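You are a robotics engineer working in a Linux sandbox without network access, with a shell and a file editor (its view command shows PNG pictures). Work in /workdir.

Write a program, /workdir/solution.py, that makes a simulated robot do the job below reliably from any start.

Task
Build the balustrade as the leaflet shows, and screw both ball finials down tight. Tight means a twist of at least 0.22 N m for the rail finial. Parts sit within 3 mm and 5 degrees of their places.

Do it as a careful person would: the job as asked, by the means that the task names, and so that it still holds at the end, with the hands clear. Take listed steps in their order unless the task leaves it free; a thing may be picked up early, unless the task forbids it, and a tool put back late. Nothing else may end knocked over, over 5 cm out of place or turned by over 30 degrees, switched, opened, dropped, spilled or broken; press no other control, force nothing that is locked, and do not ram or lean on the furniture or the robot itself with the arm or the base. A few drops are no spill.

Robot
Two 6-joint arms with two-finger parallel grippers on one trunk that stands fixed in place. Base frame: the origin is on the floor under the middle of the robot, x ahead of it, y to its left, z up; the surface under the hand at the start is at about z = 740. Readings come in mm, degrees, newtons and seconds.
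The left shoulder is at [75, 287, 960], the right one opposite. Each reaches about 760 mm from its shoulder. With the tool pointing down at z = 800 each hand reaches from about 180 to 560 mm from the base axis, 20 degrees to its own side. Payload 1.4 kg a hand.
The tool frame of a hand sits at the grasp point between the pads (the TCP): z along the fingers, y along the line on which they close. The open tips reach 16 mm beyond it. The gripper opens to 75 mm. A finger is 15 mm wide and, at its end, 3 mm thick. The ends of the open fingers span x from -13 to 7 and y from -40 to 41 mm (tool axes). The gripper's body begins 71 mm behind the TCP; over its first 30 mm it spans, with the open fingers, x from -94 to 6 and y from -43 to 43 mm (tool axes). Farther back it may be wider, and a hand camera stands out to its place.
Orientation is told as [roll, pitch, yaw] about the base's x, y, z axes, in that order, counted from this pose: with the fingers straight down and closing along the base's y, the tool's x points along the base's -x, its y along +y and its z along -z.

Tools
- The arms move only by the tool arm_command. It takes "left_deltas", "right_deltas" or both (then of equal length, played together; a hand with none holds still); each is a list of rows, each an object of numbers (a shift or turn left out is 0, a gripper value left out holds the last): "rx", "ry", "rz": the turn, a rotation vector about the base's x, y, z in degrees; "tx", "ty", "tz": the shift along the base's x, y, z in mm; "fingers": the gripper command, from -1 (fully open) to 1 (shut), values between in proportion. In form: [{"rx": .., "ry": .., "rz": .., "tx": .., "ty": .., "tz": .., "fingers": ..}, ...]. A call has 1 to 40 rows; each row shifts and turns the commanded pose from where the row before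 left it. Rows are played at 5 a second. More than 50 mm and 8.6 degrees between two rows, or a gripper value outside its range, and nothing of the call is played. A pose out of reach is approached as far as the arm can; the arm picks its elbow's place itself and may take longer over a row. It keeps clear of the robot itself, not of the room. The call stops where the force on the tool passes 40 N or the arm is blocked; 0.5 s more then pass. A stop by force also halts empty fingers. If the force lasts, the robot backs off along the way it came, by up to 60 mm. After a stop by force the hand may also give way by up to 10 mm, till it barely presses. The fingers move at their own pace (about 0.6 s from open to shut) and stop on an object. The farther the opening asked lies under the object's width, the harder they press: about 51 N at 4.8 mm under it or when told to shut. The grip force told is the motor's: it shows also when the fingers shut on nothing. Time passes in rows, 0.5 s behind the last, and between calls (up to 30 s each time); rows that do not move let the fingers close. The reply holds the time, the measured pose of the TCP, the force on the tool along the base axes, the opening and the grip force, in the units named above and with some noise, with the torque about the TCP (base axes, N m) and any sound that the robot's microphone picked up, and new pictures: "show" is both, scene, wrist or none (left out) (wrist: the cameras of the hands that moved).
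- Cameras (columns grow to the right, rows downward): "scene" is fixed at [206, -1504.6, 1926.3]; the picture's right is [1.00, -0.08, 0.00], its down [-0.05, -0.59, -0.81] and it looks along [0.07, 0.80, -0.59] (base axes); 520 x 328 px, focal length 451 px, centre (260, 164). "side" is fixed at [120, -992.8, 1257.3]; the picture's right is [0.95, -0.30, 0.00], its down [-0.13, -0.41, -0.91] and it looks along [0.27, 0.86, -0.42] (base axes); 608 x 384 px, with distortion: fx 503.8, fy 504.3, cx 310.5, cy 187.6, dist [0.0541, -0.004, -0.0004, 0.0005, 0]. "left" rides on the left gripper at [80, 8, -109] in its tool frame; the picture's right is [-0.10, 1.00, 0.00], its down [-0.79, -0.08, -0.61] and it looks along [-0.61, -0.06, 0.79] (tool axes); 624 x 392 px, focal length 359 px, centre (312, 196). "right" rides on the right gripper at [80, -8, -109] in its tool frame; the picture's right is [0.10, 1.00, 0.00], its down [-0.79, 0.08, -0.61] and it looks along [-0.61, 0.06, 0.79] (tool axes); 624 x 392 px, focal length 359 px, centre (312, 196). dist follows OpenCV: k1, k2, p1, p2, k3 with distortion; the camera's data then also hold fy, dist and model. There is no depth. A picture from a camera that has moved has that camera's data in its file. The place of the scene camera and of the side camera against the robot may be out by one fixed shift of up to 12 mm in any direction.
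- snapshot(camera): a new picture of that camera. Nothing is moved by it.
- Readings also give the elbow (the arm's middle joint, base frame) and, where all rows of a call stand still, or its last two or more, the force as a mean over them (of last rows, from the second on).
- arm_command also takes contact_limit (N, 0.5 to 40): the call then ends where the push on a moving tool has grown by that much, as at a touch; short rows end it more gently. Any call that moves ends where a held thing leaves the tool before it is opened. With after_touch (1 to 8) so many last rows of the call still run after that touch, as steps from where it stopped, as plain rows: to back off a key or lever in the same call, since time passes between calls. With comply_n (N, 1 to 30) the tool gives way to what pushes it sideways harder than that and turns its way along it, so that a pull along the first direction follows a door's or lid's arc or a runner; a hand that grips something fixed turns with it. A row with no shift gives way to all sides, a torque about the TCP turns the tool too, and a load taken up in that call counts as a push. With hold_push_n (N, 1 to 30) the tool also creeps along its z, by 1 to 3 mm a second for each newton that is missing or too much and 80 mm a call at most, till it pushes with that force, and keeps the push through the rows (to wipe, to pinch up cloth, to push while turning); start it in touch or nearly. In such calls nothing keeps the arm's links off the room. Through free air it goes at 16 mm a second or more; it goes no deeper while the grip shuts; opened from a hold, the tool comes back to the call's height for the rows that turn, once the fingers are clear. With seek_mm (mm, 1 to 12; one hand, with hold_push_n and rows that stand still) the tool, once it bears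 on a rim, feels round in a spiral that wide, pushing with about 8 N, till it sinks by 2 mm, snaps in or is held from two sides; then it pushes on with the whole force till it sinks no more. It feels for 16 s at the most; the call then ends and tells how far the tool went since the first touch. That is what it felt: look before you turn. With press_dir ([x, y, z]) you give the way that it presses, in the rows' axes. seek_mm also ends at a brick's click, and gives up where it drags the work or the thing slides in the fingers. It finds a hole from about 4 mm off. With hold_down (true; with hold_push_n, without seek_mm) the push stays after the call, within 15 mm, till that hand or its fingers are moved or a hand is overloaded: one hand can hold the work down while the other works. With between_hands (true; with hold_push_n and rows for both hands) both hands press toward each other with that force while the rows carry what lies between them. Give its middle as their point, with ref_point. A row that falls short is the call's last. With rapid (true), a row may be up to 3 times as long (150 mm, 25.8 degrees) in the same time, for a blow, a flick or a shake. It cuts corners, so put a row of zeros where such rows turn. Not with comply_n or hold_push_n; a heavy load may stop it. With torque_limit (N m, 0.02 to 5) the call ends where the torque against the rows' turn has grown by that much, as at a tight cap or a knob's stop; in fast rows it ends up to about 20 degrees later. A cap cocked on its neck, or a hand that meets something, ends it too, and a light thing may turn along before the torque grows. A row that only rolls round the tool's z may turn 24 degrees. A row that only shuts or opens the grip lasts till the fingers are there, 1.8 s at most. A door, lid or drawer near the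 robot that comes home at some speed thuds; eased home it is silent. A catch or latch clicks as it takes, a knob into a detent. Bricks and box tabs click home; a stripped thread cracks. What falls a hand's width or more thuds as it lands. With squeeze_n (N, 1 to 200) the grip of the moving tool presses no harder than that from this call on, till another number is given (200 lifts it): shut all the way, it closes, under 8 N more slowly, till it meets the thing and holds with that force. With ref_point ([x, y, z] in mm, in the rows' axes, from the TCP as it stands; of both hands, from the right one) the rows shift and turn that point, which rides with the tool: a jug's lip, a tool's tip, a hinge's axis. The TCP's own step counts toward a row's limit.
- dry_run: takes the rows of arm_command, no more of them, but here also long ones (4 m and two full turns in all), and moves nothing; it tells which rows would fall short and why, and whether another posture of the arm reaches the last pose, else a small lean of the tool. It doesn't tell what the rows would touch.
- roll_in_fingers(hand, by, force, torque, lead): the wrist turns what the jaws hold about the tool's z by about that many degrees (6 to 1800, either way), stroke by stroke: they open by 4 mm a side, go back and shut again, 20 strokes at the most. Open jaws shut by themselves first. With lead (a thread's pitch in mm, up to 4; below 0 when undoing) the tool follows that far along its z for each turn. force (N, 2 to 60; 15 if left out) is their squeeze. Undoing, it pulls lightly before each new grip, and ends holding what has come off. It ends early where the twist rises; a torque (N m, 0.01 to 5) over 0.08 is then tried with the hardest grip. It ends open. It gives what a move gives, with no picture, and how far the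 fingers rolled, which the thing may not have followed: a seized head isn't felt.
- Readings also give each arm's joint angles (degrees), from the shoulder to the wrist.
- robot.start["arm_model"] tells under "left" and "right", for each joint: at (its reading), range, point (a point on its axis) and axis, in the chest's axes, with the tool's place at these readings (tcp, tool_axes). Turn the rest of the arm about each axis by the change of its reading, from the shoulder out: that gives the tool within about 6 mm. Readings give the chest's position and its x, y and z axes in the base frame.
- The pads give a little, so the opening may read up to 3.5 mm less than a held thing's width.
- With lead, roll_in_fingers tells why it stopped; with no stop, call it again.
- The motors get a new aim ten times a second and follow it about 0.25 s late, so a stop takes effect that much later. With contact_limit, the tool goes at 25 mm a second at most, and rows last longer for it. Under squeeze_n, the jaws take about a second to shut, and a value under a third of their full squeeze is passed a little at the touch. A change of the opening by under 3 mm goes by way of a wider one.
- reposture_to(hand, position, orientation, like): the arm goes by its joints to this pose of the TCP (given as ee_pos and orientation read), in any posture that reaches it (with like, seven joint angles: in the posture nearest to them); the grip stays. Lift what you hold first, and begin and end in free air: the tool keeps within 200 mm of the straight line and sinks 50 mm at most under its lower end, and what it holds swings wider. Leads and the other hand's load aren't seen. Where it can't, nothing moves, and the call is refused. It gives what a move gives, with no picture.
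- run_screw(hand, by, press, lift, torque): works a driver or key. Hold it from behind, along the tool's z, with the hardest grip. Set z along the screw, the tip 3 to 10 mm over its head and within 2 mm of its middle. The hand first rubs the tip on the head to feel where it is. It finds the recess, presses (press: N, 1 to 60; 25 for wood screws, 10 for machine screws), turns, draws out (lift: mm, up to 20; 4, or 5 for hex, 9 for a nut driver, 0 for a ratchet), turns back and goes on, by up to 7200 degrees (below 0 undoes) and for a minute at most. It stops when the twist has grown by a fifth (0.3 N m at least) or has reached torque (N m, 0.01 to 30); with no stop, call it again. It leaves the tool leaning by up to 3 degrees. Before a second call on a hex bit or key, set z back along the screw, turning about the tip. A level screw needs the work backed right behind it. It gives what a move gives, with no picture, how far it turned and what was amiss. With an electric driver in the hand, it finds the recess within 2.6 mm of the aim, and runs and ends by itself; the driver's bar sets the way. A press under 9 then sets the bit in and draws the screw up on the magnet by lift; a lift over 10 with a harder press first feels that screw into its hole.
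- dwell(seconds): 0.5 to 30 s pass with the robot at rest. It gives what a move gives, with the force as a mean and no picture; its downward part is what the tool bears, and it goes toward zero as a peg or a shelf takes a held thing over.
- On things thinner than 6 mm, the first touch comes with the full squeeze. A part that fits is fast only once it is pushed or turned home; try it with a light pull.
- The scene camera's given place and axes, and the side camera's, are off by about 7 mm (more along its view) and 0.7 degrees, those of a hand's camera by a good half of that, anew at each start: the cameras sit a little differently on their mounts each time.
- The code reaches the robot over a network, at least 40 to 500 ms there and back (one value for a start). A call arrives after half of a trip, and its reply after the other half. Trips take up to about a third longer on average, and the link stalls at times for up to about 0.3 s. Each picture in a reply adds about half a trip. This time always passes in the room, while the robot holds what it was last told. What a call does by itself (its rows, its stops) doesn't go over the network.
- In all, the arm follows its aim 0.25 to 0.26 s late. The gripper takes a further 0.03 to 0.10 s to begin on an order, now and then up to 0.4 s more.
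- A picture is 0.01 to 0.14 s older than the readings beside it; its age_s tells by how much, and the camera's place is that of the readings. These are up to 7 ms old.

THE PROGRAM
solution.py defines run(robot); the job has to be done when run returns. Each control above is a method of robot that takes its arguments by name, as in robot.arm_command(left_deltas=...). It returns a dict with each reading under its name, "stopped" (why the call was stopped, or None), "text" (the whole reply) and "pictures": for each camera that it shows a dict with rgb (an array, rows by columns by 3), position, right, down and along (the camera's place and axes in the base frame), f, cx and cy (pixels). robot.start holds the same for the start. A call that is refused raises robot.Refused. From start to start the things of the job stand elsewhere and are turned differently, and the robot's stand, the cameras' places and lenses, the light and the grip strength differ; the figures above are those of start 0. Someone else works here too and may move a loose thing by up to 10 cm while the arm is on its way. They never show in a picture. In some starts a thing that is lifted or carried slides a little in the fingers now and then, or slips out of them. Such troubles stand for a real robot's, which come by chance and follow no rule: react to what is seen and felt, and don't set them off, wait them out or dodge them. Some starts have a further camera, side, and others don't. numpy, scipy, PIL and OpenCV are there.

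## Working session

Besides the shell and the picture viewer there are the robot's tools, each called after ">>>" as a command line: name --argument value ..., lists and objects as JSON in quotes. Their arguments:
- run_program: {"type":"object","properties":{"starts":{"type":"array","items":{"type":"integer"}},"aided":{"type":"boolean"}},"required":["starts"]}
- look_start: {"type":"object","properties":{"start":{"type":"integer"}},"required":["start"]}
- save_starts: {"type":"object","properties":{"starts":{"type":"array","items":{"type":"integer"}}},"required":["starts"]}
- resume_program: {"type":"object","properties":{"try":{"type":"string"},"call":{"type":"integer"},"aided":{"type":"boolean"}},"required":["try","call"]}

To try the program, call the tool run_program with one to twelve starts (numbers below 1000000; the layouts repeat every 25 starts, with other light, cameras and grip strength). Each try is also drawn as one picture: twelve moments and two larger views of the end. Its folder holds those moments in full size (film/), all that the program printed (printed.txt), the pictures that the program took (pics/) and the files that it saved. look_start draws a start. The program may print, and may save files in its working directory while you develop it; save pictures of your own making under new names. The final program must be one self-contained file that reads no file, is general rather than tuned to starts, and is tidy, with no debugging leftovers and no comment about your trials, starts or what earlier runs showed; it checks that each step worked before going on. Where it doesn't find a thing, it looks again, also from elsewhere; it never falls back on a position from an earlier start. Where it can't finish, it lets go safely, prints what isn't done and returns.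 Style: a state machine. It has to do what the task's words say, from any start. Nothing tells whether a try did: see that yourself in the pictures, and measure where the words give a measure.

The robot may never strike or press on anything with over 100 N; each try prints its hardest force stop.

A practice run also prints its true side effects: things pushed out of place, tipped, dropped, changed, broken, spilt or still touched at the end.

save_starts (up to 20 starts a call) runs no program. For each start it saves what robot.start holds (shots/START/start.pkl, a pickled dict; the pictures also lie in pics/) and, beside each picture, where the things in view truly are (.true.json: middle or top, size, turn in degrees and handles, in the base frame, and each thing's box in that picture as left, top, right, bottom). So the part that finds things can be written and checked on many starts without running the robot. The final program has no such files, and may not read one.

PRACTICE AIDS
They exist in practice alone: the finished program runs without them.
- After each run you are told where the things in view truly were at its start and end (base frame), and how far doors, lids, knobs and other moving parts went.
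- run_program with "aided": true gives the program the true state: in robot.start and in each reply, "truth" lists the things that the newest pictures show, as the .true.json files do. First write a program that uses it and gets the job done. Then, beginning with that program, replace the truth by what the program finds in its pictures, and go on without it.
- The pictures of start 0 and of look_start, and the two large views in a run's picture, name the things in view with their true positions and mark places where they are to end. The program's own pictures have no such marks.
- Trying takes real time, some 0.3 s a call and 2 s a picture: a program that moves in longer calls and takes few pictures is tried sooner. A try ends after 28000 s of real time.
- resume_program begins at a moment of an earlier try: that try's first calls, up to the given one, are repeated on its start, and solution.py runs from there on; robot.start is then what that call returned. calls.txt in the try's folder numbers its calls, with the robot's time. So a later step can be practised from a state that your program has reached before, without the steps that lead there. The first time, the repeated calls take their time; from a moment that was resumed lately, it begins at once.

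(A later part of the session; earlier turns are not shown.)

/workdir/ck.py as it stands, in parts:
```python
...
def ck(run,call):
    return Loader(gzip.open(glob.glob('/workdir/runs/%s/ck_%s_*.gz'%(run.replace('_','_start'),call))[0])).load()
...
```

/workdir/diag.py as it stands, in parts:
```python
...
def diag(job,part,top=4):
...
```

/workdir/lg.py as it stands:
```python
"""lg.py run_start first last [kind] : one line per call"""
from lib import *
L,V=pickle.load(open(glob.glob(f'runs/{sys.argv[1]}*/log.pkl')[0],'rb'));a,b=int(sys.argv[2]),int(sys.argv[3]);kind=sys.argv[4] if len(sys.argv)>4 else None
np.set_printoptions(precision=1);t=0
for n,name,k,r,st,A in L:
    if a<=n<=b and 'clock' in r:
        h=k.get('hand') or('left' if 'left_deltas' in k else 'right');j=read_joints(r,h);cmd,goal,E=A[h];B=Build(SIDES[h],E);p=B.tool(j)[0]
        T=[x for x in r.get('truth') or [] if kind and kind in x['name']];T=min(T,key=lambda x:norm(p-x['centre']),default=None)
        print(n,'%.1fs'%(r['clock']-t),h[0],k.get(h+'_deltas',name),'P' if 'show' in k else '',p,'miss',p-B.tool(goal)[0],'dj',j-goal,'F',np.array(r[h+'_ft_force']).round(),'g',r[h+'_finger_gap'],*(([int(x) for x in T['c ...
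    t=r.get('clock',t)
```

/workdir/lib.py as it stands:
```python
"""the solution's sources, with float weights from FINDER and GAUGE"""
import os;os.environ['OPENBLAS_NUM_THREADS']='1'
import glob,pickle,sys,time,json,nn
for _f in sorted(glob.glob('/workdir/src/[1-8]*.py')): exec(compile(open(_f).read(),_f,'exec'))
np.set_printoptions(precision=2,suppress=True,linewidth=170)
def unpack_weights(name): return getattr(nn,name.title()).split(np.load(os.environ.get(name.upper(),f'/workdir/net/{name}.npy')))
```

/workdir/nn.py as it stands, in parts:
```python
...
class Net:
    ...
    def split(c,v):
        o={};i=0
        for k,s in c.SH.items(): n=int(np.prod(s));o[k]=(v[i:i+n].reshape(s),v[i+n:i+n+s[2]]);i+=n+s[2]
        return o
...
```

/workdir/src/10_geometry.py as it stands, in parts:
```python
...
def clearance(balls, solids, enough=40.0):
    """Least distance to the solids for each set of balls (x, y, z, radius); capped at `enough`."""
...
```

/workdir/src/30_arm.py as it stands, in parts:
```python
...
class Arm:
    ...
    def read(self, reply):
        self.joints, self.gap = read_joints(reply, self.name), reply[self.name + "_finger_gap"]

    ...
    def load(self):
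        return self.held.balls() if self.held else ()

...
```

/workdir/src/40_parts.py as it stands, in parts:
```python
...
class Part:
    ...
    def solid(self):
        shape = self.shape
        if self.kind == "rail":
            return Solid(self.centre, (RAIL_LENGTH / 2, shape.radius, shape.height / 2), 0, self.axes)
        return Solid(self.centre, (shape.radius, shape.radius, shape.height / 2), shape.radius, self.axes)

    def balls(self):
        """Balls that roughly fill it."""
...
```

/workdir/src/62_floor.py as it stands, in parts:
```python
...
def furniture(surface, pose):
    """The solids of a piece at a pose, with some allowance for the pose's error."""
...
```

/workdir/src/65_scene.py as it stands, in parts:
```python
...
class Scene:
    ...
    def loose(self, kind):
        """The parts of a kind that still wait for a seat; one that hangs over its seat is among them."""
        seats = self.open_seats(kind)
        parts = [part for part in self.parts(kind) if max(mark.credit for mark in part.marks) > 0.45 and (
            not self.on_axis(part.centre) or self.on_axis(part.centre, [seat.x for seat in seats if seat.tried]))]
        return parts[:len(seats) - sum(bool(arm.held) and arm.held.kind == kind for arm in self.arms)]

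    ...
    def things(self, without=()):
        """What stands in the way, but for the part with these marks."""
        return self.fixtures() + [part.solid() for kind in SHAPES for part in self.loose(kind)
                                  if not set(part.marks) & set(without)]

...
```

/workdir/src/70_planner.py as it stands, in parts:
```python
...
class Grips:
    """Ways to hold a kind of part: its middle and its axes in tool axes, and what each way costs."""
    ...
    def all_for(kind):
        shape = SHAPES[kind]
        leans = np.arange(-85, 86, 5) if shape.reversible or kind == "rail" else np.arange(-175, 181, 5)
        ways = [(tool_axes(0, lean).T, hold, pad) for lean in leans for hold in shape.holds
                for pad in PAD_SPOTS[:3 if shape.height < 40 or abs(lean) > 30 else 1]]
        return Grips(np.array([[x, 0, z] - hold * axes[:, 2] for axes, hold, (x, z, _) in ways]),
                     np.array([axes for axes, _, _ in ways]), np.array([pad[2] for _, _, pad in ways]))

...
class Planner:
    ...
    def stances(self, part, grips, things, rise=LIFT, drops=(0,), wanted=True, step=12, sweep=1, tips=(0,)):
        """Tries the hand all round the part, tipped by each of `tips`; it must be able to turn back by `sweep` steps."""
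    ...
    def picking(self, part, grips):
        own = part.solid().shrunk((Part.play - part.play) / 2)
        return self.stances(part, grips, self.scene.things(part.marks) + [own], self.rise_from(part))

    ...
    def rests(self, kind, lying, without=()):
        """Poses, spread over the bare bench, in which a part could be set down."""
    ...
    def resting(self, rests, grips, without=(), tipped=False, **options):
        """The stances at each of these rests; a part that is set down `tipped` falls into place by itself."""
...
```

```bash
cd /workdir && cat runs/019_start171/dev.txt | cut -c1-200 | head -22; python3 lg.py 019_start171 203 249 cover | cut -c1-190; cat runs/019_start158/dev.txt | cut -c1-170; ls runs/019_start158 | grep ck; tail -2 mk.log
```

```text
154/66 PICK cover L0 [507. 318. 764.] t0 REST e [ 1.2  0.5 -0.1] gap 48.0
169/73 SET_DOWN load [ 2.8  0.  11.2] e [-0.7 -0.   0.9] seen [0] rel 
216/92 PLACE_BASE tow right -1 [-127.  127.] [702.6  97.2 -12.1] -> [562.8 190.8 -28.7] F [-7.  7.] [-1.  8.  1.] F [-7.  5.] [1. 2. 2.] F [-7.  5.] [2. 1. 2.] F [-8.  4.] [ 3. -1.  2.] F [-8.  4.] [ 
277/116 PLACE_BASE tow left 1 [-127. -127.] [567.5 188.9 -26.5] -> [503.  120.8 -66.9] F [-5. -5.] [ 0. -7.  1.] F [-5. -4.] [-0. -7.  1.] F [-5. -3.] [ 1. -5.  1.] F [-6. -3.] [ 1. -3.  1.] F [-6. -2
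309/129 PICK cover R50 [280.  80. 749.] t0  e [-2.8  0.1 -0. ] gap 48.0 Trouble: the right arm was held up: stopped in row 6 (right hand): the held thing left the tool; the commanded pose is now the m
338/141 PICK cover L0 [296.  77. 754.] t0 REST Trouble: the cover has been moved.
360/154 PICK cover L5 [299.  79. 749.] t0 REST Trouble: the fingers do not get round the cover.
405/170 PICK cover L25 [628. 450. 749.] t0 REST e [ 0.7  0.6 -0.3] gap 48.0
423/177 SET_DOWN load [ 7.   0.  11.2] e [-0.5 -0.5 -0. ] seen [0] rel 
440/185 PICK cover L55 [359. 500. 764.] t0  e [ 0.5  1.2 -0. ] gap 48.4
468/198 FIT x125 drop15 load [ 2.6  0.1 11.8] e [-0.3 -0.4  1.2] seen [0] entry true [-2.   1.3] z184 t0 rel true [-0.7 -0.5] z64 t0
471/200 CHECK look 48.6 true [-0.7 -0.5] z49 t0 Step 2: the cover is in place.
486/208 PICK cover L-10 [299.  79. 749.] t0  Trouble: the left arm was held up: out of reach.
513/221 PICK cover L-10 [299.  79. 749.] t0  Trouble: the fingers do not get round the cover.
535/234 PICK cover L-10 [299.  79. 749.] t0  Trouble: the fingers do not get round the cover.
561/249 PICK cover L-10 [299.  79. 749.] t0  e [ 1.4 -4.2 -0. ] gap 48.0
585/260 FIT x-125 drop60 load [-0.7  0.  12.9] e [0.2 0.4 1.2] seen [0] entry true [-2.   1.9] z182 t1 rel true [-0.7  0.1] z107 t1
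590/262 CHECK look 49.1 true [-0.7  0.1] z49 t0 Step 2: the cover is in place.
619/274 PICK rod L50 [560. 489. 836.] t0  e [-0.1  1.1 -0.1] gap 10.8
649/285 FIT x60 drop0 load [33.1 -0.1 31.5] e [0.1 0.2 0.6] seen [-1, 0] entry true [-1.  -0.9] z125 t1 rel true [-0.1  0.9] z97 t0
653/287 CHECK look 96.4 true [-0.1  0.9] z97 t0 Step 3: the rod is in place.
677/297 PICK rod L50 [557. 428. 837.] t0  e [-0.7  0.8  0. ] gap 10.8
203 5.8s l 23  [293.7  77.3 804.7] miss [-1.1 -0.2  0.9] dj [-0.3 -0.2  0.1  0.1  0.3  0.4] F [ 2. -3. -1.] g 65.1 [299, 78, 749] 0
204 0.8s l 1 P [293.8  77.1 804.8] miss [-1.  -0.4  1. ] dj [-0.3 -0.2  0.1  0.1  0.3  0.3] F [ 2. -3. -1.] g 65.1 [299, 78, 749] 0
205 1.5s l 3  [292.2  78.8 779.2] miss [-2.5  1.5  0.4] dj [-0.4 -0.3  0.4  0.2  0.2  0.1] F [0. 0. 2.] g 65.1 [299, 78, 749] 0
206 0.8s l 9  [292.4  78.1 778.6] miss [-2.3  0.8 19.8] dj [-0.4 -3.9 -0.2  4.2  0.2 -0.1] F [ 1. -1.  0.] g 65.1 [299, 78, 749] 0 [-61.1  23.9  37.4 -66.8  12.9 -98.4] None ["left hand out 
207 0.9s l reposture_to  [292.7  78.5 778.6] miss [ 0.3  0.4 -0. ] dj [ 0.1  0.  -0.   0.1 -0.  -0.1] F [0. 1. 0.] g 65.1 [299, 78, 749] 0
208 1.0s r reposture_to  [ 166.9 -582.8 1142.7] miss [0.2 0.  0. ] dj [ 0.  0. -0. -0. -0.  0.] F [-0.  1. -1.] g 23.9 [299, 78, 749] 0
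209 1.4s l 4  [292.7  78.6 778.6] miss [0.1 0.1 0. ] dj [0. 0. 0. 0. 0. 0.] F [-0.  1. -0.] g 75.0 [299, 78, 749] 0
210 2.1s l 7  [297.2  74.9 840.1] miss [ 4.7 -3.9  1.6] dj [ 0.3  0.  -0.3 -1.   0.1 -0.2] F [-0. -0. -3.] g 75.0 [299, 78, 749] 0
211 1.4s r 4  [ 167.  -582.8 1142.8] miss [0.1 0.  0. ] dj [ 0.  0. -0. -0.  0. -0.] F [ 0.  0. -1.] g 36.0 [299, 78, 749] 0
212 0.9s r 1  [ 167.  -582.7 1142.6] miss [ 0.1  0.1 -0.2] dj [ 0.  0.  0.  0.  0. -0.] F [-0.  2. -2.] g 36.0 [299, 78, 749] 0
213 1.8s l 5  [306.3  82.2 845.6] miss [ 1.  -3.   0.1] dj [-0.1  0.1 -0.2 -0.5 -0.1  0.3] F [-3.  2.  0.] g 0.0 [299, 78, 749] 0
214 0.9s l 1 P [306.   82.2 845.4] miss [ 0.8 -3.1 -0. ] dj [-0.1  0.2 -0.3 -0.4 -0.3  0.3] F [-2.  2.  0.] g 0.0 [299, 78, 749] 0
215 6.4s l 27  [304.8  76.2 804.1] miss [ 0.7 -2.7  0.3] dj [-0.5  0.8 -1.4  1.1  0.5  0.4] F [-3.  3.  0.] g 65.1 [299, 78, 749] 0
216 0.9s l 1 P [304.8  76.  804.2] miss [ 0.7 -2.9  0.3] dj [-0.5  0.8 -1.4  1.   0.4  0.5] F [-2.  3.  1.] g 65.1 [299, 78, 749] 0
217 1.4s l 3  [301.2  76.5 778.3] miss [-2.8 -2.5 -0.6] dj [-0.7  0.7 -0.9  1.   0.3  0.5] F [1. 0. 2.] g 65.1 [299, 78, 749] 0
218 2.4s l 9  [304.2  76.9 765.1] miss [ 0.1 -2.1  6.2] dj [-0.4 -0.2 -1.3  2.1  0.5  1. ] F [-1.  1.  6.] g 65.1 [299, 78, 749] 0
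219 2.5s l 9  [302.7  77.9 764.3] miss [-1.4 -1.1  5.5] dj [-0.2 -0.3 -0.8  1.7 -0.1  0.3] F [-1.  1.  9.] g 65.1 [299, 78, 749] 0
220 2.5s l 9  [304.5  76.9 765.1] miss [ 0.5 -2.1  6.3] dj [-0.1 -0.7 -0.5  1.1 -0.2  0.3] F [ 0. -0. 11.] g 65.1 [299, 78, 749] 0
221 2.4s l 9  [300.5  79.9 762.5] miss [-3.6  0.9  3.7] dj [-0.1 -0.4  0.1  1.1 -0.3  0. ] F [-0.  1. 10.] g 65.1 [299, 78, 749] 0
222 1.5s l 4  [298.8  79.2 764. ] miss [-1.7 -0.7  1.4] dj [-0.2 -0.1 -0.1  0.5 -0.2  0.2] F [-1.  2.  0.] g 75.0 [299, 78, 749] 0
223 1.5s l 4  [302.7  76.8 792.2] miss [ 2.5 -3.2 -0.4] dj [-0.1  0.5 -0.9  0.1 -0.1  0.2] F [ 1.  0. -2.] g 75.0 [299, 78, 749] 0
224 1.4s r 4  [ 167.6 -582.8 1144.4] miss [0.4 0.2 0.1] dj [ 0.1 -0.  -0.   0.  -0.   0. ] F [-1.  0. -0.] g 48.0 [299, 78, 749] 0
225 0.8s r 1  [ 167.5 -582.8 1144.5] miss [0.4 0.1 0.2] dj [ 0.1 -0.  -0.  -0.  -0.   0. ] F [ 1.  0. -2.] g 48.0 [299, 78, 749] 0
226 1.8s l 5  [298.  -11.1 830.3] miss [ 0.5 -5.4  2. ] dj [-0.5  1.  -2.2  1.4  0.2  0.5] F [-3.  4.  0.] g 0.0 [299, 78, 749] 0
227 0.8s l 1 P [297.5 -10.8 830.4] miss [-0.  -5.1  2.2] dj [-0.5  1.  -2.2  1.6  0.2  0.7] F [-4.  3. -0.] g 0.0 [299, 78, 749] 0
228 2.1s l 5  [304.8  79.6 805. ] miss [0.7 0.7 1.2] dj [-0.2  0.4 -0.9  1.2  0.8  0.4] F [ 3. -4. -1.] g 65.1 [299, 78, 749] 0
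229 0.8s l 1 P [305.3  79.4 804.9] miss [1.2 0.4 1.1] dj [-0.2  0.4 -0.9  1.   0.8  0.2] F [ 3. -3. -0.] g 65.1 [299, 78, 749] 0
230 1.5s l 3  [304.3  78.1 779.3] miss [ 0.2 -0.9  0.5] dj [-0.4  0.8 -1.4  1.5  0.6  0.3] F [ 0. -0.  3.] g 65.1 [299, 78, 749] 0
231 2.4s l 9  [304.6  77.1 765.2] miss [ 0.5 -1.8  6.3] dj [-0.4  0.1 -1.9  2.8  0.5  0.9] F [1. 1. 6.] g 65.1 [299, 78, 749] 0
232 2.5s l 9  [303.5  77.2 764.4] miss [-0.6 -1.7  5.6] dj [-0.3 -0.6 -0.5  1.2  0.1  0.5] F [0. 0. 8.] g 65.1 [299, 78, 749] 0
233 2.4s l 9  [302.5  78.7 763.8] miss [-1.6 -0.2  4.9] dj [-0.1 -0.7  0.   0.9 -0.2  0.4] F [-1.  1. 10.] g 65.1 [299, 78, 749] 0
234 2.5s l 9  [300.6  79.9 762.6] miss [-3.5  0.9  3.7] dj [-0.1 -0.4  0.   1.2 -0.2  0.1] F [-1.  1. 11.] g 65.1 [299, 78, 749] 0
235 1.4s l 4  [299.5  79.7 763.8] miss [-1.1 -0.1  1.2] dj [-0.  -0.1 -0.1  0.4 -0.2 -0. ] F [-3.  2.  1.] g 75.0 [299, 78, 749] 0
236 1.5s l 4  [303.2  76.7 792.8] miss [ 2.9 -3.3  0.2] dj [-0.1  0.6 -1.2  0.4 -0.1  0.1] F [-0.  1. -2.] g 75.0 [299, 78, 749] 0
237 1.4s r 4  [ 168.3 -582.7 1145.6] miss [0.5 0.1 0.1] dj [ 0.1  0.  -0.  -0.  -0.   0. ] F [-1.  1. -2.] g 60.1 [299, 78, 749] 0
238 0.9s r 1  [ 168.3 -582.7 1145.6] miss [0.5 0.1 0.1] dj [ 0.1  0.  -0.  -0.  -0.   0. ] F [-1.  1. -1.] g 60.1 [299, 78, 749] 0
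239 1.9s l 6  [261.9  -0.2 827.5] miss [-0.1 -3.3 -0.8] dj [-0.5  0.7 -1.2  0.5  0.5  0.3] F [-2.  4.  1.] g 0.0 [299, 78, 749] 0
240 0.9s l 1 P [261.9   0.  827.6] miss [-0.1 -3.1 -0.7] dj [-0.5  0.8 -1.2  0.6  0.5  0.3] F [-3.  3.  1.] g 0.0 [299, 78, 749] 0
241 2.2s l 6  [307.3  77.1 803.6] miss [ 3.2 -1.8 -0.2] dj [-0.2  1.2 -2.   1.5  0.6  0.6] F [ 3. -2. -1.] g 65.1 [299, 78, 749] 0
242 0.8s l 1 P [307.4  76.8 803.6] miss [ 3.3 -2.2 -0.3] dj [-0.1  1.2 -2.   1.4  0.5  0.6] F [ 3. -3. -0.] g 65.1 [299, 78, 749] 0
243 1.5s l 3  [304.6  77.8 779. ] miss [ 0.5 -1.2  0.2] dj [-0.2  0.9 -1.4  1.4  0.2  0.3] F [ 0. -1.  1.] g 65.1 [299, 78, 749] 0
244 2.4s l 9  [303.1  77.7 763.5] miss [-0.9 -1.3  4.6] dj [-0.5 -0.1 -1.2  2.   0.7  1. ] F [-1.  2.  5.] g 65.1 [299, 78, 749] 0
245 2.5s l 9  [305.2  77.4 764.9] miss [ 1.1 -1.6  6.1] dj [-0.  -0.5 -0.8  1.4 -0.   0.3] F [-1. -0.  7.] g 65.1 [299, 78, 749] 0
246 2.4s l 9  [302.9  78.3 763.3] miss [-1.2 -0.7  4.4] dj [-0.1 -0.7 -0.   0.7 -0.1  0.3] F [-2.  2. 10.] g 65.1 [299, 78, 749] 0
247 2.5s l 9  [302.8  79.6 762.8] miss [-1.3  0.6  4. ] dj [-0.1 -0.5 -0.1  1.   0.1  0.2] F [-1.  1. 10.] g 65.1 [299, 78, 749] 0
248 1.5s l 1  [300.1  80.8 761.1] miss [-4.   1.8  2.3] dj [-0.  -0.1 -0.1  1.3 -0.2  0.4] F [ 1.  2. 11.] g 48.0 [298, 83, 749] 0
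249 1.9s l 6  [305.9  76.6 795.3] miss [ 1.9 -2.3 -8.6] dj [ 0.   1.3 -0.  -1.6 -0.3  0.3] F [ 0. -0. -3.] g 48.0 [305, 78, 780] 1
135/56 PLACE_BASE tow left -1 [-14.  53.] [666.   34.7 -24.7] -> [642.2  70.7 -33.7] F [-2.  8.] [ 4.  3. -0.] F [-3.  8.] [ 3. -3.  0.] now [646.9  66.6 -32.4]
169/73 PLACE_BASE tow left -1 [-26.  15.] [647.4  67.1 -32.3] -> [621.7  82.6 -32. ] F [-9.  5.] [-2. -3. -2.] F [-8.  5.] [-2. -5. -2.] F [-8.  6.] [-2. -5. -2.] F [-7. 
217/93 PLACE_BASE tow right -1 [-26.  15.] [618.9  74.8 -31.9] -> [593.1  90.2 -31.7] F [-9.  5.] [ 3. -1.  1.] F [-9.  5.] [ 5. -5.  1.] F [-9.  5.] [ 5. -5.  1.] F [-10
251/111 PLACE_BASE tow right -1 [-26.  15.] [603.   77.7 -32.6] -> [577.4  93.2 -32.3] F [-9.  5.] [ 5. -2.  2.] F [-9.  5.] [ 6. -5.  1.] F [-10.   5.] [ 6. -5.  1.] F [
292/126 PLACE_BASE tow left 1 [-28. -48.] [572.1  95.3 -32.6] -> [561.6  68.8 -45.1] F [-3. -5.] [ 0.  0. -0.] F [-3. -5.] [ 0.  1. -1.] now [559.1  74.4 -44.2]
339/145 PLACE_BASE tow right 1 [-14. -53.] [559.3  74.7 -44.7] -> [562.2  36.1 -55. ] F [-2. -7.] [-1.  0. -1.] F [-2. -7.] [-3.  6. -1.] F [-1. -8.] [-3.  5. -1.] F [-1.
360/155 PICK bead R20 [ 487. -160.  757.] t0 REST e [1.  0.1 0.5] gap 37.6
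374/162 SET_DOWN load [0.7 0.  6.1] e [ 0.6 -1.1  0.9] seen [0] rel 
412/181 PLACE_BASE tow right 1 [-53. -14.] [555.1  41.8 -54.5] -> [525.1  40.6 -66.7] F [-7. -2.] [ 1. -9. -1.] F [-7. -1.] [  3. -11.  -1.] F [-7.  0.] [  2. -11.  -1.] 
438/192 PICK cover L0 [391. 510. 749.] t0 REST e [ 3.4  0.6 -0.1] gap 48.1
450/199 SET_DOWN load [ 1.4 -0.  10.9] e [ 1.9 -0.1 -0.1] seen [0] rel 
501/218 PICK cover R55 [399. 280. 764.] t0  e [ 0.6  0.5 -0. ] gap 48.1
527/231 FIT x125 drop15 load [4.1 0.1 9.4] e [ 0.8 -2.4  0.1] seen [0] entry true [2.1 0.3] z185 t0 rel true [ 0.4 -1.1] z62 t0
530/233 CHECK look 49.3 true [-0.1  0.2] z49 t0 Step 2: the cover is in place.
542/236 CHOOSE Trouble: there is no way to take the cover to its seat.
551/242 CHOOSE Trouble: there is no way to take the cover to its seat.
559/248 CHOOSE Trouble: there is no way to take the cover to its seat.
568/254 CHOOSE Trouble: there is no way to take the cover to its seat.
576/260 CHOOSE Trouble: there is no way to take the cover to its seat.
585/266 CHOOSE Trouble: there is no way to take the cover to its seat.
594/273 CHOOSE Trouble: there is no way to take the cover to its seat.
603/279 CHOOSE Trouble: there is no way to take the cover to its seat.
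612/285 CHOOSE Trouble: there is no way to take the cover to its seat.
ck_111_251.7.gz
ck_126_292.5.gz
ck_145_339.6.gz
ck_162_374.2.gz
ck_181_412.4.gz
ck_233_530.8.gz
ck_42_94.0.gz
ck_56_135.3.gz
ck_73_169.2.gz
ck_93_217.0.gz
runs/019_start173 121 gauge [-0.3  0.5 -0.1  0.  -0.   0. ] per view [0.18 0.28 0.2  0.06 0.05 0.08]
runs/019_start174 102 gauge [-0.6 -0.5 -0.   0.  -0.  -0. ] per view [0.19 0.23 0.17 0.05 0.05 0.07]
```

```bash
cd /workdir && cat ev2.py | head -40; tail -3 net/g5.log; head -3 net/g5.log; grep -n "lr\|argv" train.py | head; ls runs/019_start171 | grep ck; python3 ck.py 019_171:200 019_158:233
```

```text
"""ev2.py files.ix : detection by role and kind"""
from lib import *
import collections
D=nn.Data(sys.argv[1:]);eye=Eye();r=np.random.default_rng(0);st=collections.defaultdict(list);fp=collections.Counter();step=int(os.environ.get('STEP',1));N=0;bad=[]
for e in D.I[::step]:
    im,ids=D.read(e);T=e['T'].astype(float);d=norm(T[:,1:4]);v=View(None,im,359.4,None,None);K=[nn.CL[int(k)] for k in T[:,0]];N+=1
    vis=[i for i in range(len(T)) if v.shows(T[i,1:4],5) and 50<d[i]<450];S=eye.read(v,e['up'],[(unit(T[i,1:4]+r.normal(0,1.5,3)),SPANS[K[i]]/d[i]) for i in vis])
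    for i in vis:
        full=(SPANS[K[i]]/d[i]*180)**2*nn_FULL[K[i]] if 0 else None
        a=(ids==32+i).sum()+.5*(ids==160+i).sum()
        if a<.5*(SPANS[K[i]]/d[i]*180)**2*(.5 if K[i] in('hole','eye','tip','stud') else 1) or d[i]>330 or T[i,7]==0: continue
        m=[s for s in S if s.kind==K[i] and norm(np.cross(T[i,1:4],s.ray))<8 and s.quality>.4];role=e['role'][i]
        key=(role if role!='moved' else 'still',K[i] if role in('own','helped','seated') else 'part' if K[i] in ROUND_KINDS else K[i])
        st[key].append((norm(np.cross(T[i,1:4],m[0].ray)),m[0].distance/d[i]-1,m[0].blur*SPANS[K[i]]) if m else (np.nan,)*3)
    for s in S:
        if s.quality>.5 and s.distance<600 and not any(K[i]==s.kind and norm(np.cross(T[i,1:4],s.ray))<12 for i in range(len(T))): fp[s.kind]+=1;bad.append((e['file'],e['call'],s))
for k in sorted(st):
    a=np.array(st[k]);ok=np.isfinite(a[:,0]);b=a[ok] if ok.any() else a;print('%-7s %-8s n %4d found %.2f  off %.1f p90 %.1f  dist%% %+.1f sd %.1f blur %.1f'%(*k,len(a),ok.mean(),np.median(b[:,0]),np.percentile(b[:,0],90),100*np.mean(b[:,1]),100*np.std(b[:,1]),np.median(b[:,2])))
print(N,'false',dict(fp));pickle.dump([(f,c,s.kind,s.ray,s.distance,s.quality) for f,c,s in bad],open('/tmp/bad.pkl','wb'))
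37 min step 16929 ce 0.1226 hit 0.9738 off 0.0607 scale 0.0445 axis 0.1350
40 min step 17605 ce 0.1178 hit 0.9762 off 0.0595 scale 0.0437 axis 0.1312
done 17709
60452 items 249888 weights
3 min step 1813 ce 0.2659 hit 0.9270 off 0.0826 scale 0.0602 axis 0.2114
5 min step 3796 ce 0.2619 hit 0.9281 off 0.0833 scale 0.0608 axis 0.2131
1:"""train.py Finder|Gauge out minutes lr [from] ; env DATA (globs), BOOST (dict), PROCS, QUANT (step as share of a layer's spread)"""
4:N=globals()[sys.argv[1]];out,mins,lr=sys.argv[2],float(sys.argv[3]),float(sys.argv[4]);Q=float(os.environ.get('QUANT',0));SIZE=N.size();split=N.split
7:if len(sys.argv)>5: V[:]=np.load(sys.argv[5])
26:        rate=lr*min(k/100,(1-t)+.005);U[:]=.9*M+.1*g;A=split(U/(np.sqrt(S/(1-.99**k))+1e-9));P=split(V)
ck_116_277.1.gz
ck_200_471.9.gz
ck_262_590.5.gz
ck_287_653.4.gz
ck_312_715.9.gz
ck_335_771.2.gz
ck_378_870.0.gz
ck_406_943.2.gz
ck_433_1006.3.gz
ck_456_1058.7.gz
ck_58_135.0.gz
ck_73_169.1.gz
ck_96_223.4.gz
```

View /workdir/v/t.png

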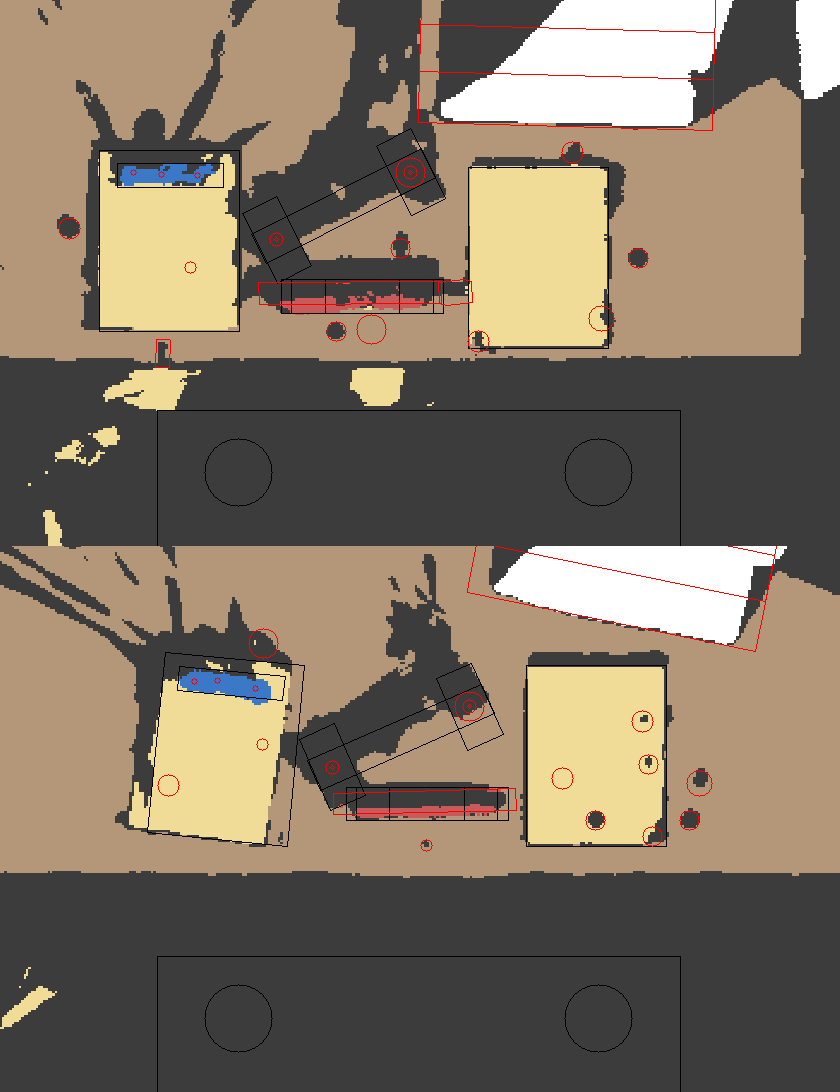

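```bash
cd /workdir && cat build.py | head -50; ls -la net/*.q net/finder.npy net/gauge.npy; (STEP=2 python3 ev2.py lab/019*.ix > /tmp/e3.txt &) ; cat > /tmp/d.py <<'E'
import sys;sys.path.insert(0,'/workdir')
from ck import *
import __main__
job=ck('019_158',233)
src=open('/workdir/diag.py').read().split("def diag")[1].split("if __name__")[0];exec("def diag"+src)
S=job.scene;p=S.loose('cover')[0];print(p.centre);diag(job,p)
for r in S.loose('rod'): print(r.centre)
print([(s.centre.round(),s.half) for s in S.furniture['holder']+S.furniture['board']])
g=Grips.all_for('cover');P=job.planner
print(P.stances(p,g,[p.solid()]).costs.min(1))
rods=S.loose('rod')
for k in range(3): print(k,P.stances(p,g,S.things(p.marks+rods[k].marks)+[p.solid()]).costs.min(1),clearance(rods[k].balls(),[p.solid()],200))
print(P.stances(p,g,S.things(p.marks+sum((r.marks for r in rods),()))+[p.solid()]).costs.min(1))
E
python3 /tmp/d.py; sleep 60; cat /tmp/e3.txt
```

```text
"""build.py [dev [NAME=value ...]] : joins the sources and the packed weights into solution.py"""
import glob,sys,os,lzma,base64,struct,textwrap,numpy as np,nn
def packed(name):
    f=f'net/{name}.npy';Q=float(open(f'net/{name}.q').read());out=b''
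    for k,(w,b) in getattr(nn,name.title()).split(np.load(f)).items():
        s=max(float(w.std()*Q*(.15 if k in('stem','out') else .5 if len(w)==1 else 1)),float(abs(w).max())/127)
        out+=struct.pack('<8s3Hf',k.ljust(8).encode(),*w.shape,s)+b.astype('<f4').tobytes()+np.round(w/s).astype('i1').tobytes()
    t=base64.b85encode(lzma.compress(out,filters=[dict(id=lzma.FILTER_LZMA2,preset=9,lc=0,lp=0,pb=0)])).decode()
    return '\n'.join(t[i:i+120] for i in range(0,len(t),120))
text=''.join(open(f).read() for f in sorted(glob.glob('src/[0-8]*.py')))
if len(sys.argv)>1: text+='\n\n'+open('devrun.py').read()+'\n'+'\n'.join(open(a).read() if a.endswith('.py') else a for a in sys.argv[2:])+'\n'
text+='\n\n# ---------------------------------------------------------------- the two nets\' weights (int8, lzma, base 85)\n\nWEIGHTS = {\n'+''.join(f'    "{n}": """\n{packed(n)}\n""",\n' for n in('finder','gauge'))+'}\n'
open('solution.py','w').write(text);print(len(text),'chars')
lrwxrwxrwx 1 agent agent 6 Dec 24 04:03 net/finder.npy -> f3.npy
-rw-r--r-- 1 agent agent 5 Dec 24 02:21 net/finder.q
lrwxrwxrwx 1 agent agent 6 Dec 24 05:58 net/gauge.npy -> g5.npy
-rw-r--r-- 1 agent agent 5 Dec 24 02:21 net/gauge.q
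[684.91 259.62 748.85]
   left 40.0 [0. 0. 6.] [ 5.3 -3.6 -5.8 57. ] [ -7.  76. -49. -62.  16.  20.]
   left 45.0 [0. 0. 6.] [ 9.4 -5.3 -6.5 57. ] [ -9.  75. -45. -66.  26.  28.]
   left 45.0 [ 3.  0. 11.] [10.2 -1.1 -6.6 57. ] [ -9.  74. -44. -66.  26.  28.]
   left 40.0 [ 3.  0. 11.] [ 5.9  1.5 -6.7 57. ] [ -7.  75. -48. -61.  16.  20.]
[610.74 271.48 837.07]
[622.61 374.55 839.55]
[623.62 335.02 835.58]
[(array([619., 312., 767.]), (20, 88, 12)), (array([ 498., -296.,  748.]), (151, 116.5, 7.5)), (array([509., 321., 748.]), (151, 116.5, 7.5))]
[1.56  inf]
0 [1.57  inf] 44.22269058227539
1 [inf inf] 99.88947296142578
2 [inf inf] 66.1958999633789
[1.57  inf]
helped  bead     n    1 found 1.00  off 0.8 p90 0.8  dist% -1.0 sd 0.0 blur 0.8
helped  collar   n    1 found 1.00  off 1.6 p90 1.6  dist% +2.5 sd 0.0 blur 0.4
helped  eye      n   11 found 0.91  off 1.6 p90 3.9  dist% -0.1 sd 5.0 blur 1.6
helped  tip      n   14 found 0.93  off 1.1 p90 2.2  dist% -2.5 sd 8.2 blur 0.6
helped  urn      n    4 found 0.25  off 1.3 p90 1.3  dist% +7.8 sd 0.0 blur 1.1
own     bead     n   15 found 1.00  off 0.8 p90 1.1  dist% -0.8 sd 1.0 blur 0.4
own     collar   n   16 found 1.00  off 0.8 p90 1.6  dist% -0.4 sd 1.8 blur 0.5
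own     cover    n   20 found 1.00  off 0.6 p90 1.3  dist% +1.5 sd 1.9 blur 0.6
own     cup      n    5 found 1.00  off 0.7 p90 1.0  dist% +2.9 sd 2.4 blur 0.6
own     eye      n    1 found 1.00  off 1.9 p90 1.9  dist% -1.4 sd 0.0 blur 0.9
own     finial   n   10 found 1.00  off 0.7 p90 1.3  dist% +1.1 sd 1.8 blur 0.6
own     sleeve   n   11 found 0.91  off 0.7 p90 1.4  dist% +0.7 sd 3.7 blur 0.6
own     tip      n   18 found 1.00  off 0.6 p90 1.2  dist% +2.0 sd 2.9 blur 0.5
own     urn      n    6 found 1.00  off 0.9 p90 4.6  dist% -0.3 sd 5.2 blur 0.7
seated  bead     n   42 found 1.00  off 0.5 p90 1.1  dist% +0.4 sd 2.5 blur 0.4
seated  collar   n   42 found 1.00  off 0.3 p90 0.6  dist% -0.0 sd 1.5 blur 0.5
seated  cover    n   97 found 1.00  off 0.8 p90 1.6  dist% +1.4 sd 3.9 blur 0.6
seated  cup      n   45 found 1.00  off 0.5 p90 1.4  dist% +0.5 sd 3.8 blur 0.5
seated  eye      n   28 found 0.89  off 0.6 p90 1.4  dist% -0.5 sd 3.2 blur 0.6
seated  finial   n   16 found 1.00  off 0.6 p90 0.9  dist% -0.1 sd 2.4 blur 0.5
seated  sleeve   n   61 found 1.00  off 0.6 p90 1.3  dist% +0.8 sd 4.0 blur 0.6
seated  tip      n  223 found 0.87  off 0.5 p90 1.2  dist% +3.6 sd 9.1 blur 0.4
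seated  urn      n   31 found 0.94  off 0.9 p90 3.0  dist% +1.6 sd 4.6 blur 0.9
still   eye      n   63 found 0.87  off 0.5 p90 1.1  dist% +2.4 sd 5.1 blur 0.5
still   hole     n   53 found 0.87  off 0.3 p90 0.8  dist% +1.1 sd 5.5 blur 0.3
still   part     n  397 found 0.97  off 0.5 p90 1.2  dist% +0.8 sd 5.2 blur 0.5
still   shoulder n  184 found 0.94  off 0.5 p90 1.6  dist% +2.2 sd 9.4 blur 0.5
still   stud     n  221 found 0.92  off 0.4 p90 1.4  dist% +1.4 sd 6.5 blur 0.4
still   tip      n  123 found 0.94  off 0.3 p90 0.8  dist% +2.0 sd 5.0 blur 0.3
645 false {'cup': 1, 'stud': 12, 'cover': 13, 'tip': 23, 'urn': 1, 'sleeve': 4, 'eye': 24, 'collar': 5, 'finial': 21, 'hole': 1, 'shoulder': 9, 'bead': 1}
```

```bash
cd /workdir && ln -sfn f4.npy net/finder.npy && cat lib.py | head -20; (STEP=2 python3 ev2.py lab/019*.ix > /tmp/e4.txt &) ; cat >> /tmp/d.py <<'E'
r=rods[0];g=Grips.all_for('rod');st=P.picking(r,g);print('pick',st.costs.min(1),np.isfinite(st.costs).sum(1))
R=P.rests('rod',True,r.marks);print(len(R),[x.centre.round() for x in R][::3])
print([ (np.round((st.costs+e.costs).min(),1),round(float(clearance(e.part.balls(),[p.solid()],200)))) for e in P.resting(R,g,r.marks,wanted=np.isfinite(st.costs))])
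diag(job,r)
L,V=pickle.load(open('/workdir/runs/019_start158/log.pkl','rb'))
for n in (42,56,93,126,145,181,233):
    T=[x for x in L if x[0]<=n and x[3].get('truth')][-1][3]['truth'];print(n,[np.round(t['centre']).astype(int).tolist() for t in T if 'plain' in t['name'] or 'base' in t['name']])
E
python3 /tmp/d.py | tail -15; sleep 50; diff <(cut -c1-36 /tmp/e3.txt) <(cut -c1-36 /tmp/e4.txt) | grep '^[<>]'; tail -1 /tmp/e4.txt
```

```text
"""the solution's sources, with float weights from FINDER and GAUGE"""
import os;os.environ['OPENBLAS_NUM_THREADS']='1'
import glob,pickle,sys,time,json,nn
for _f in sorted(glob.glob('/workdir/src/[1-8]*.py')): exec(compile(open(_f).read(),_f,'exec'))
np.set_printoptions(precision=2,suppress=True,linewidth=170)
def unpack_weights(name): return getattr(nn,name.title()).split(np.load(os.environ.get(name.upper(),f'/workdir/net/{name}.npy')))
[1.57  inf]
pick [0.49  inf] [136   0]
11 [array([400., 300., 761.]), array([400., 300., 761.]), array([ 600., -240.,  761.]), array([340., 500., 746.])]
[(np.float64(inf), 182), (np.float64(inf), 200), (np.float64(inf), 200), (np.float64(inf), 200), (np.float64(inf), 200), (np.float64(inf), 200), (np.float64(inf), 200), (np.float64(inf), 200), (np.float64(inf), 200), (np.float64(inf), 200), (np.float64(inf), 200)]
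   left 70.0 [45.  0. 26.] [54.8 38.8 34.9 57. ] [ -11.   34.   21. -119.   28.   10.]
   left 65.0 [44.  0. 30.] [57.4 38.8 34.8 57. ] [ -10.   33.   16. -109.   27.   12.]
   left 65.0 [21.  0. 19.] [57.3 38.8 34.8 57. ] [ -10.   37.   18. -113.   27.   12.]
   left 60.0 [42.  0. 34.] [59.2 38.8 34.7 57. ] [ -9.  34.  11. -99.  25.  14.]
42 [[665, 35, 844], [626, 371, 837], [620, 311, 837], [614, 251, 837]]
56 [[646, 67, 844], [625, 374, 837], [620, 315, 837], [614, 255, 837]]
93 [[602, 81, 844], [625, 382, 837], [618, 322, 837], [611, 262, 837]]
126 [[556, 73, 844], [626, 392, 837], [617, 332, 837], [607, 273, 837]]
145 [[553, 44, 844], [626, 392, 837], [617, 332, 837], [607, 273, 837]]
181 [[528, 31, 844], [626, 392, 837], [617, 332, 837], [607, 273, 837]]
233 [[528, 31, 844], [626, 392, 837], [617, 332, 837], [607, 273, 837]]
< helped  urn      n    4 found 0.25  
> helped  urn      n    4 found 0.50  
< own     sleeve   n   11 found 0.91  
> own     sleeve   n   11 found 1.00  
< seated  eye      n   28 found 0.89  
> seated  eye      n   28 found 0.93  
< seated  tip      n  223 found 0.87  
> seated  tip      n  223 found 0.89  
< still   stud     n  221 found 0.92  
< still   tip      n  123 found 0.94  
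< 645 false {'cup': 1, 'stud': 12, 'co
> still   stud     n  221 found 0.93  
> still   tip      n  123 found 0.93  
> 645 false {'cup': 1, 'stud': 10, 'co
645 false {'cup': 1, 'stud': 10, 'cover': 8, 'tip': 23, 'sleeve': 6, 'eye': 11, 'shoulder': 3, 'finial': 22, 'collar': 4, 'hole': 1, 'bead': 1}
```

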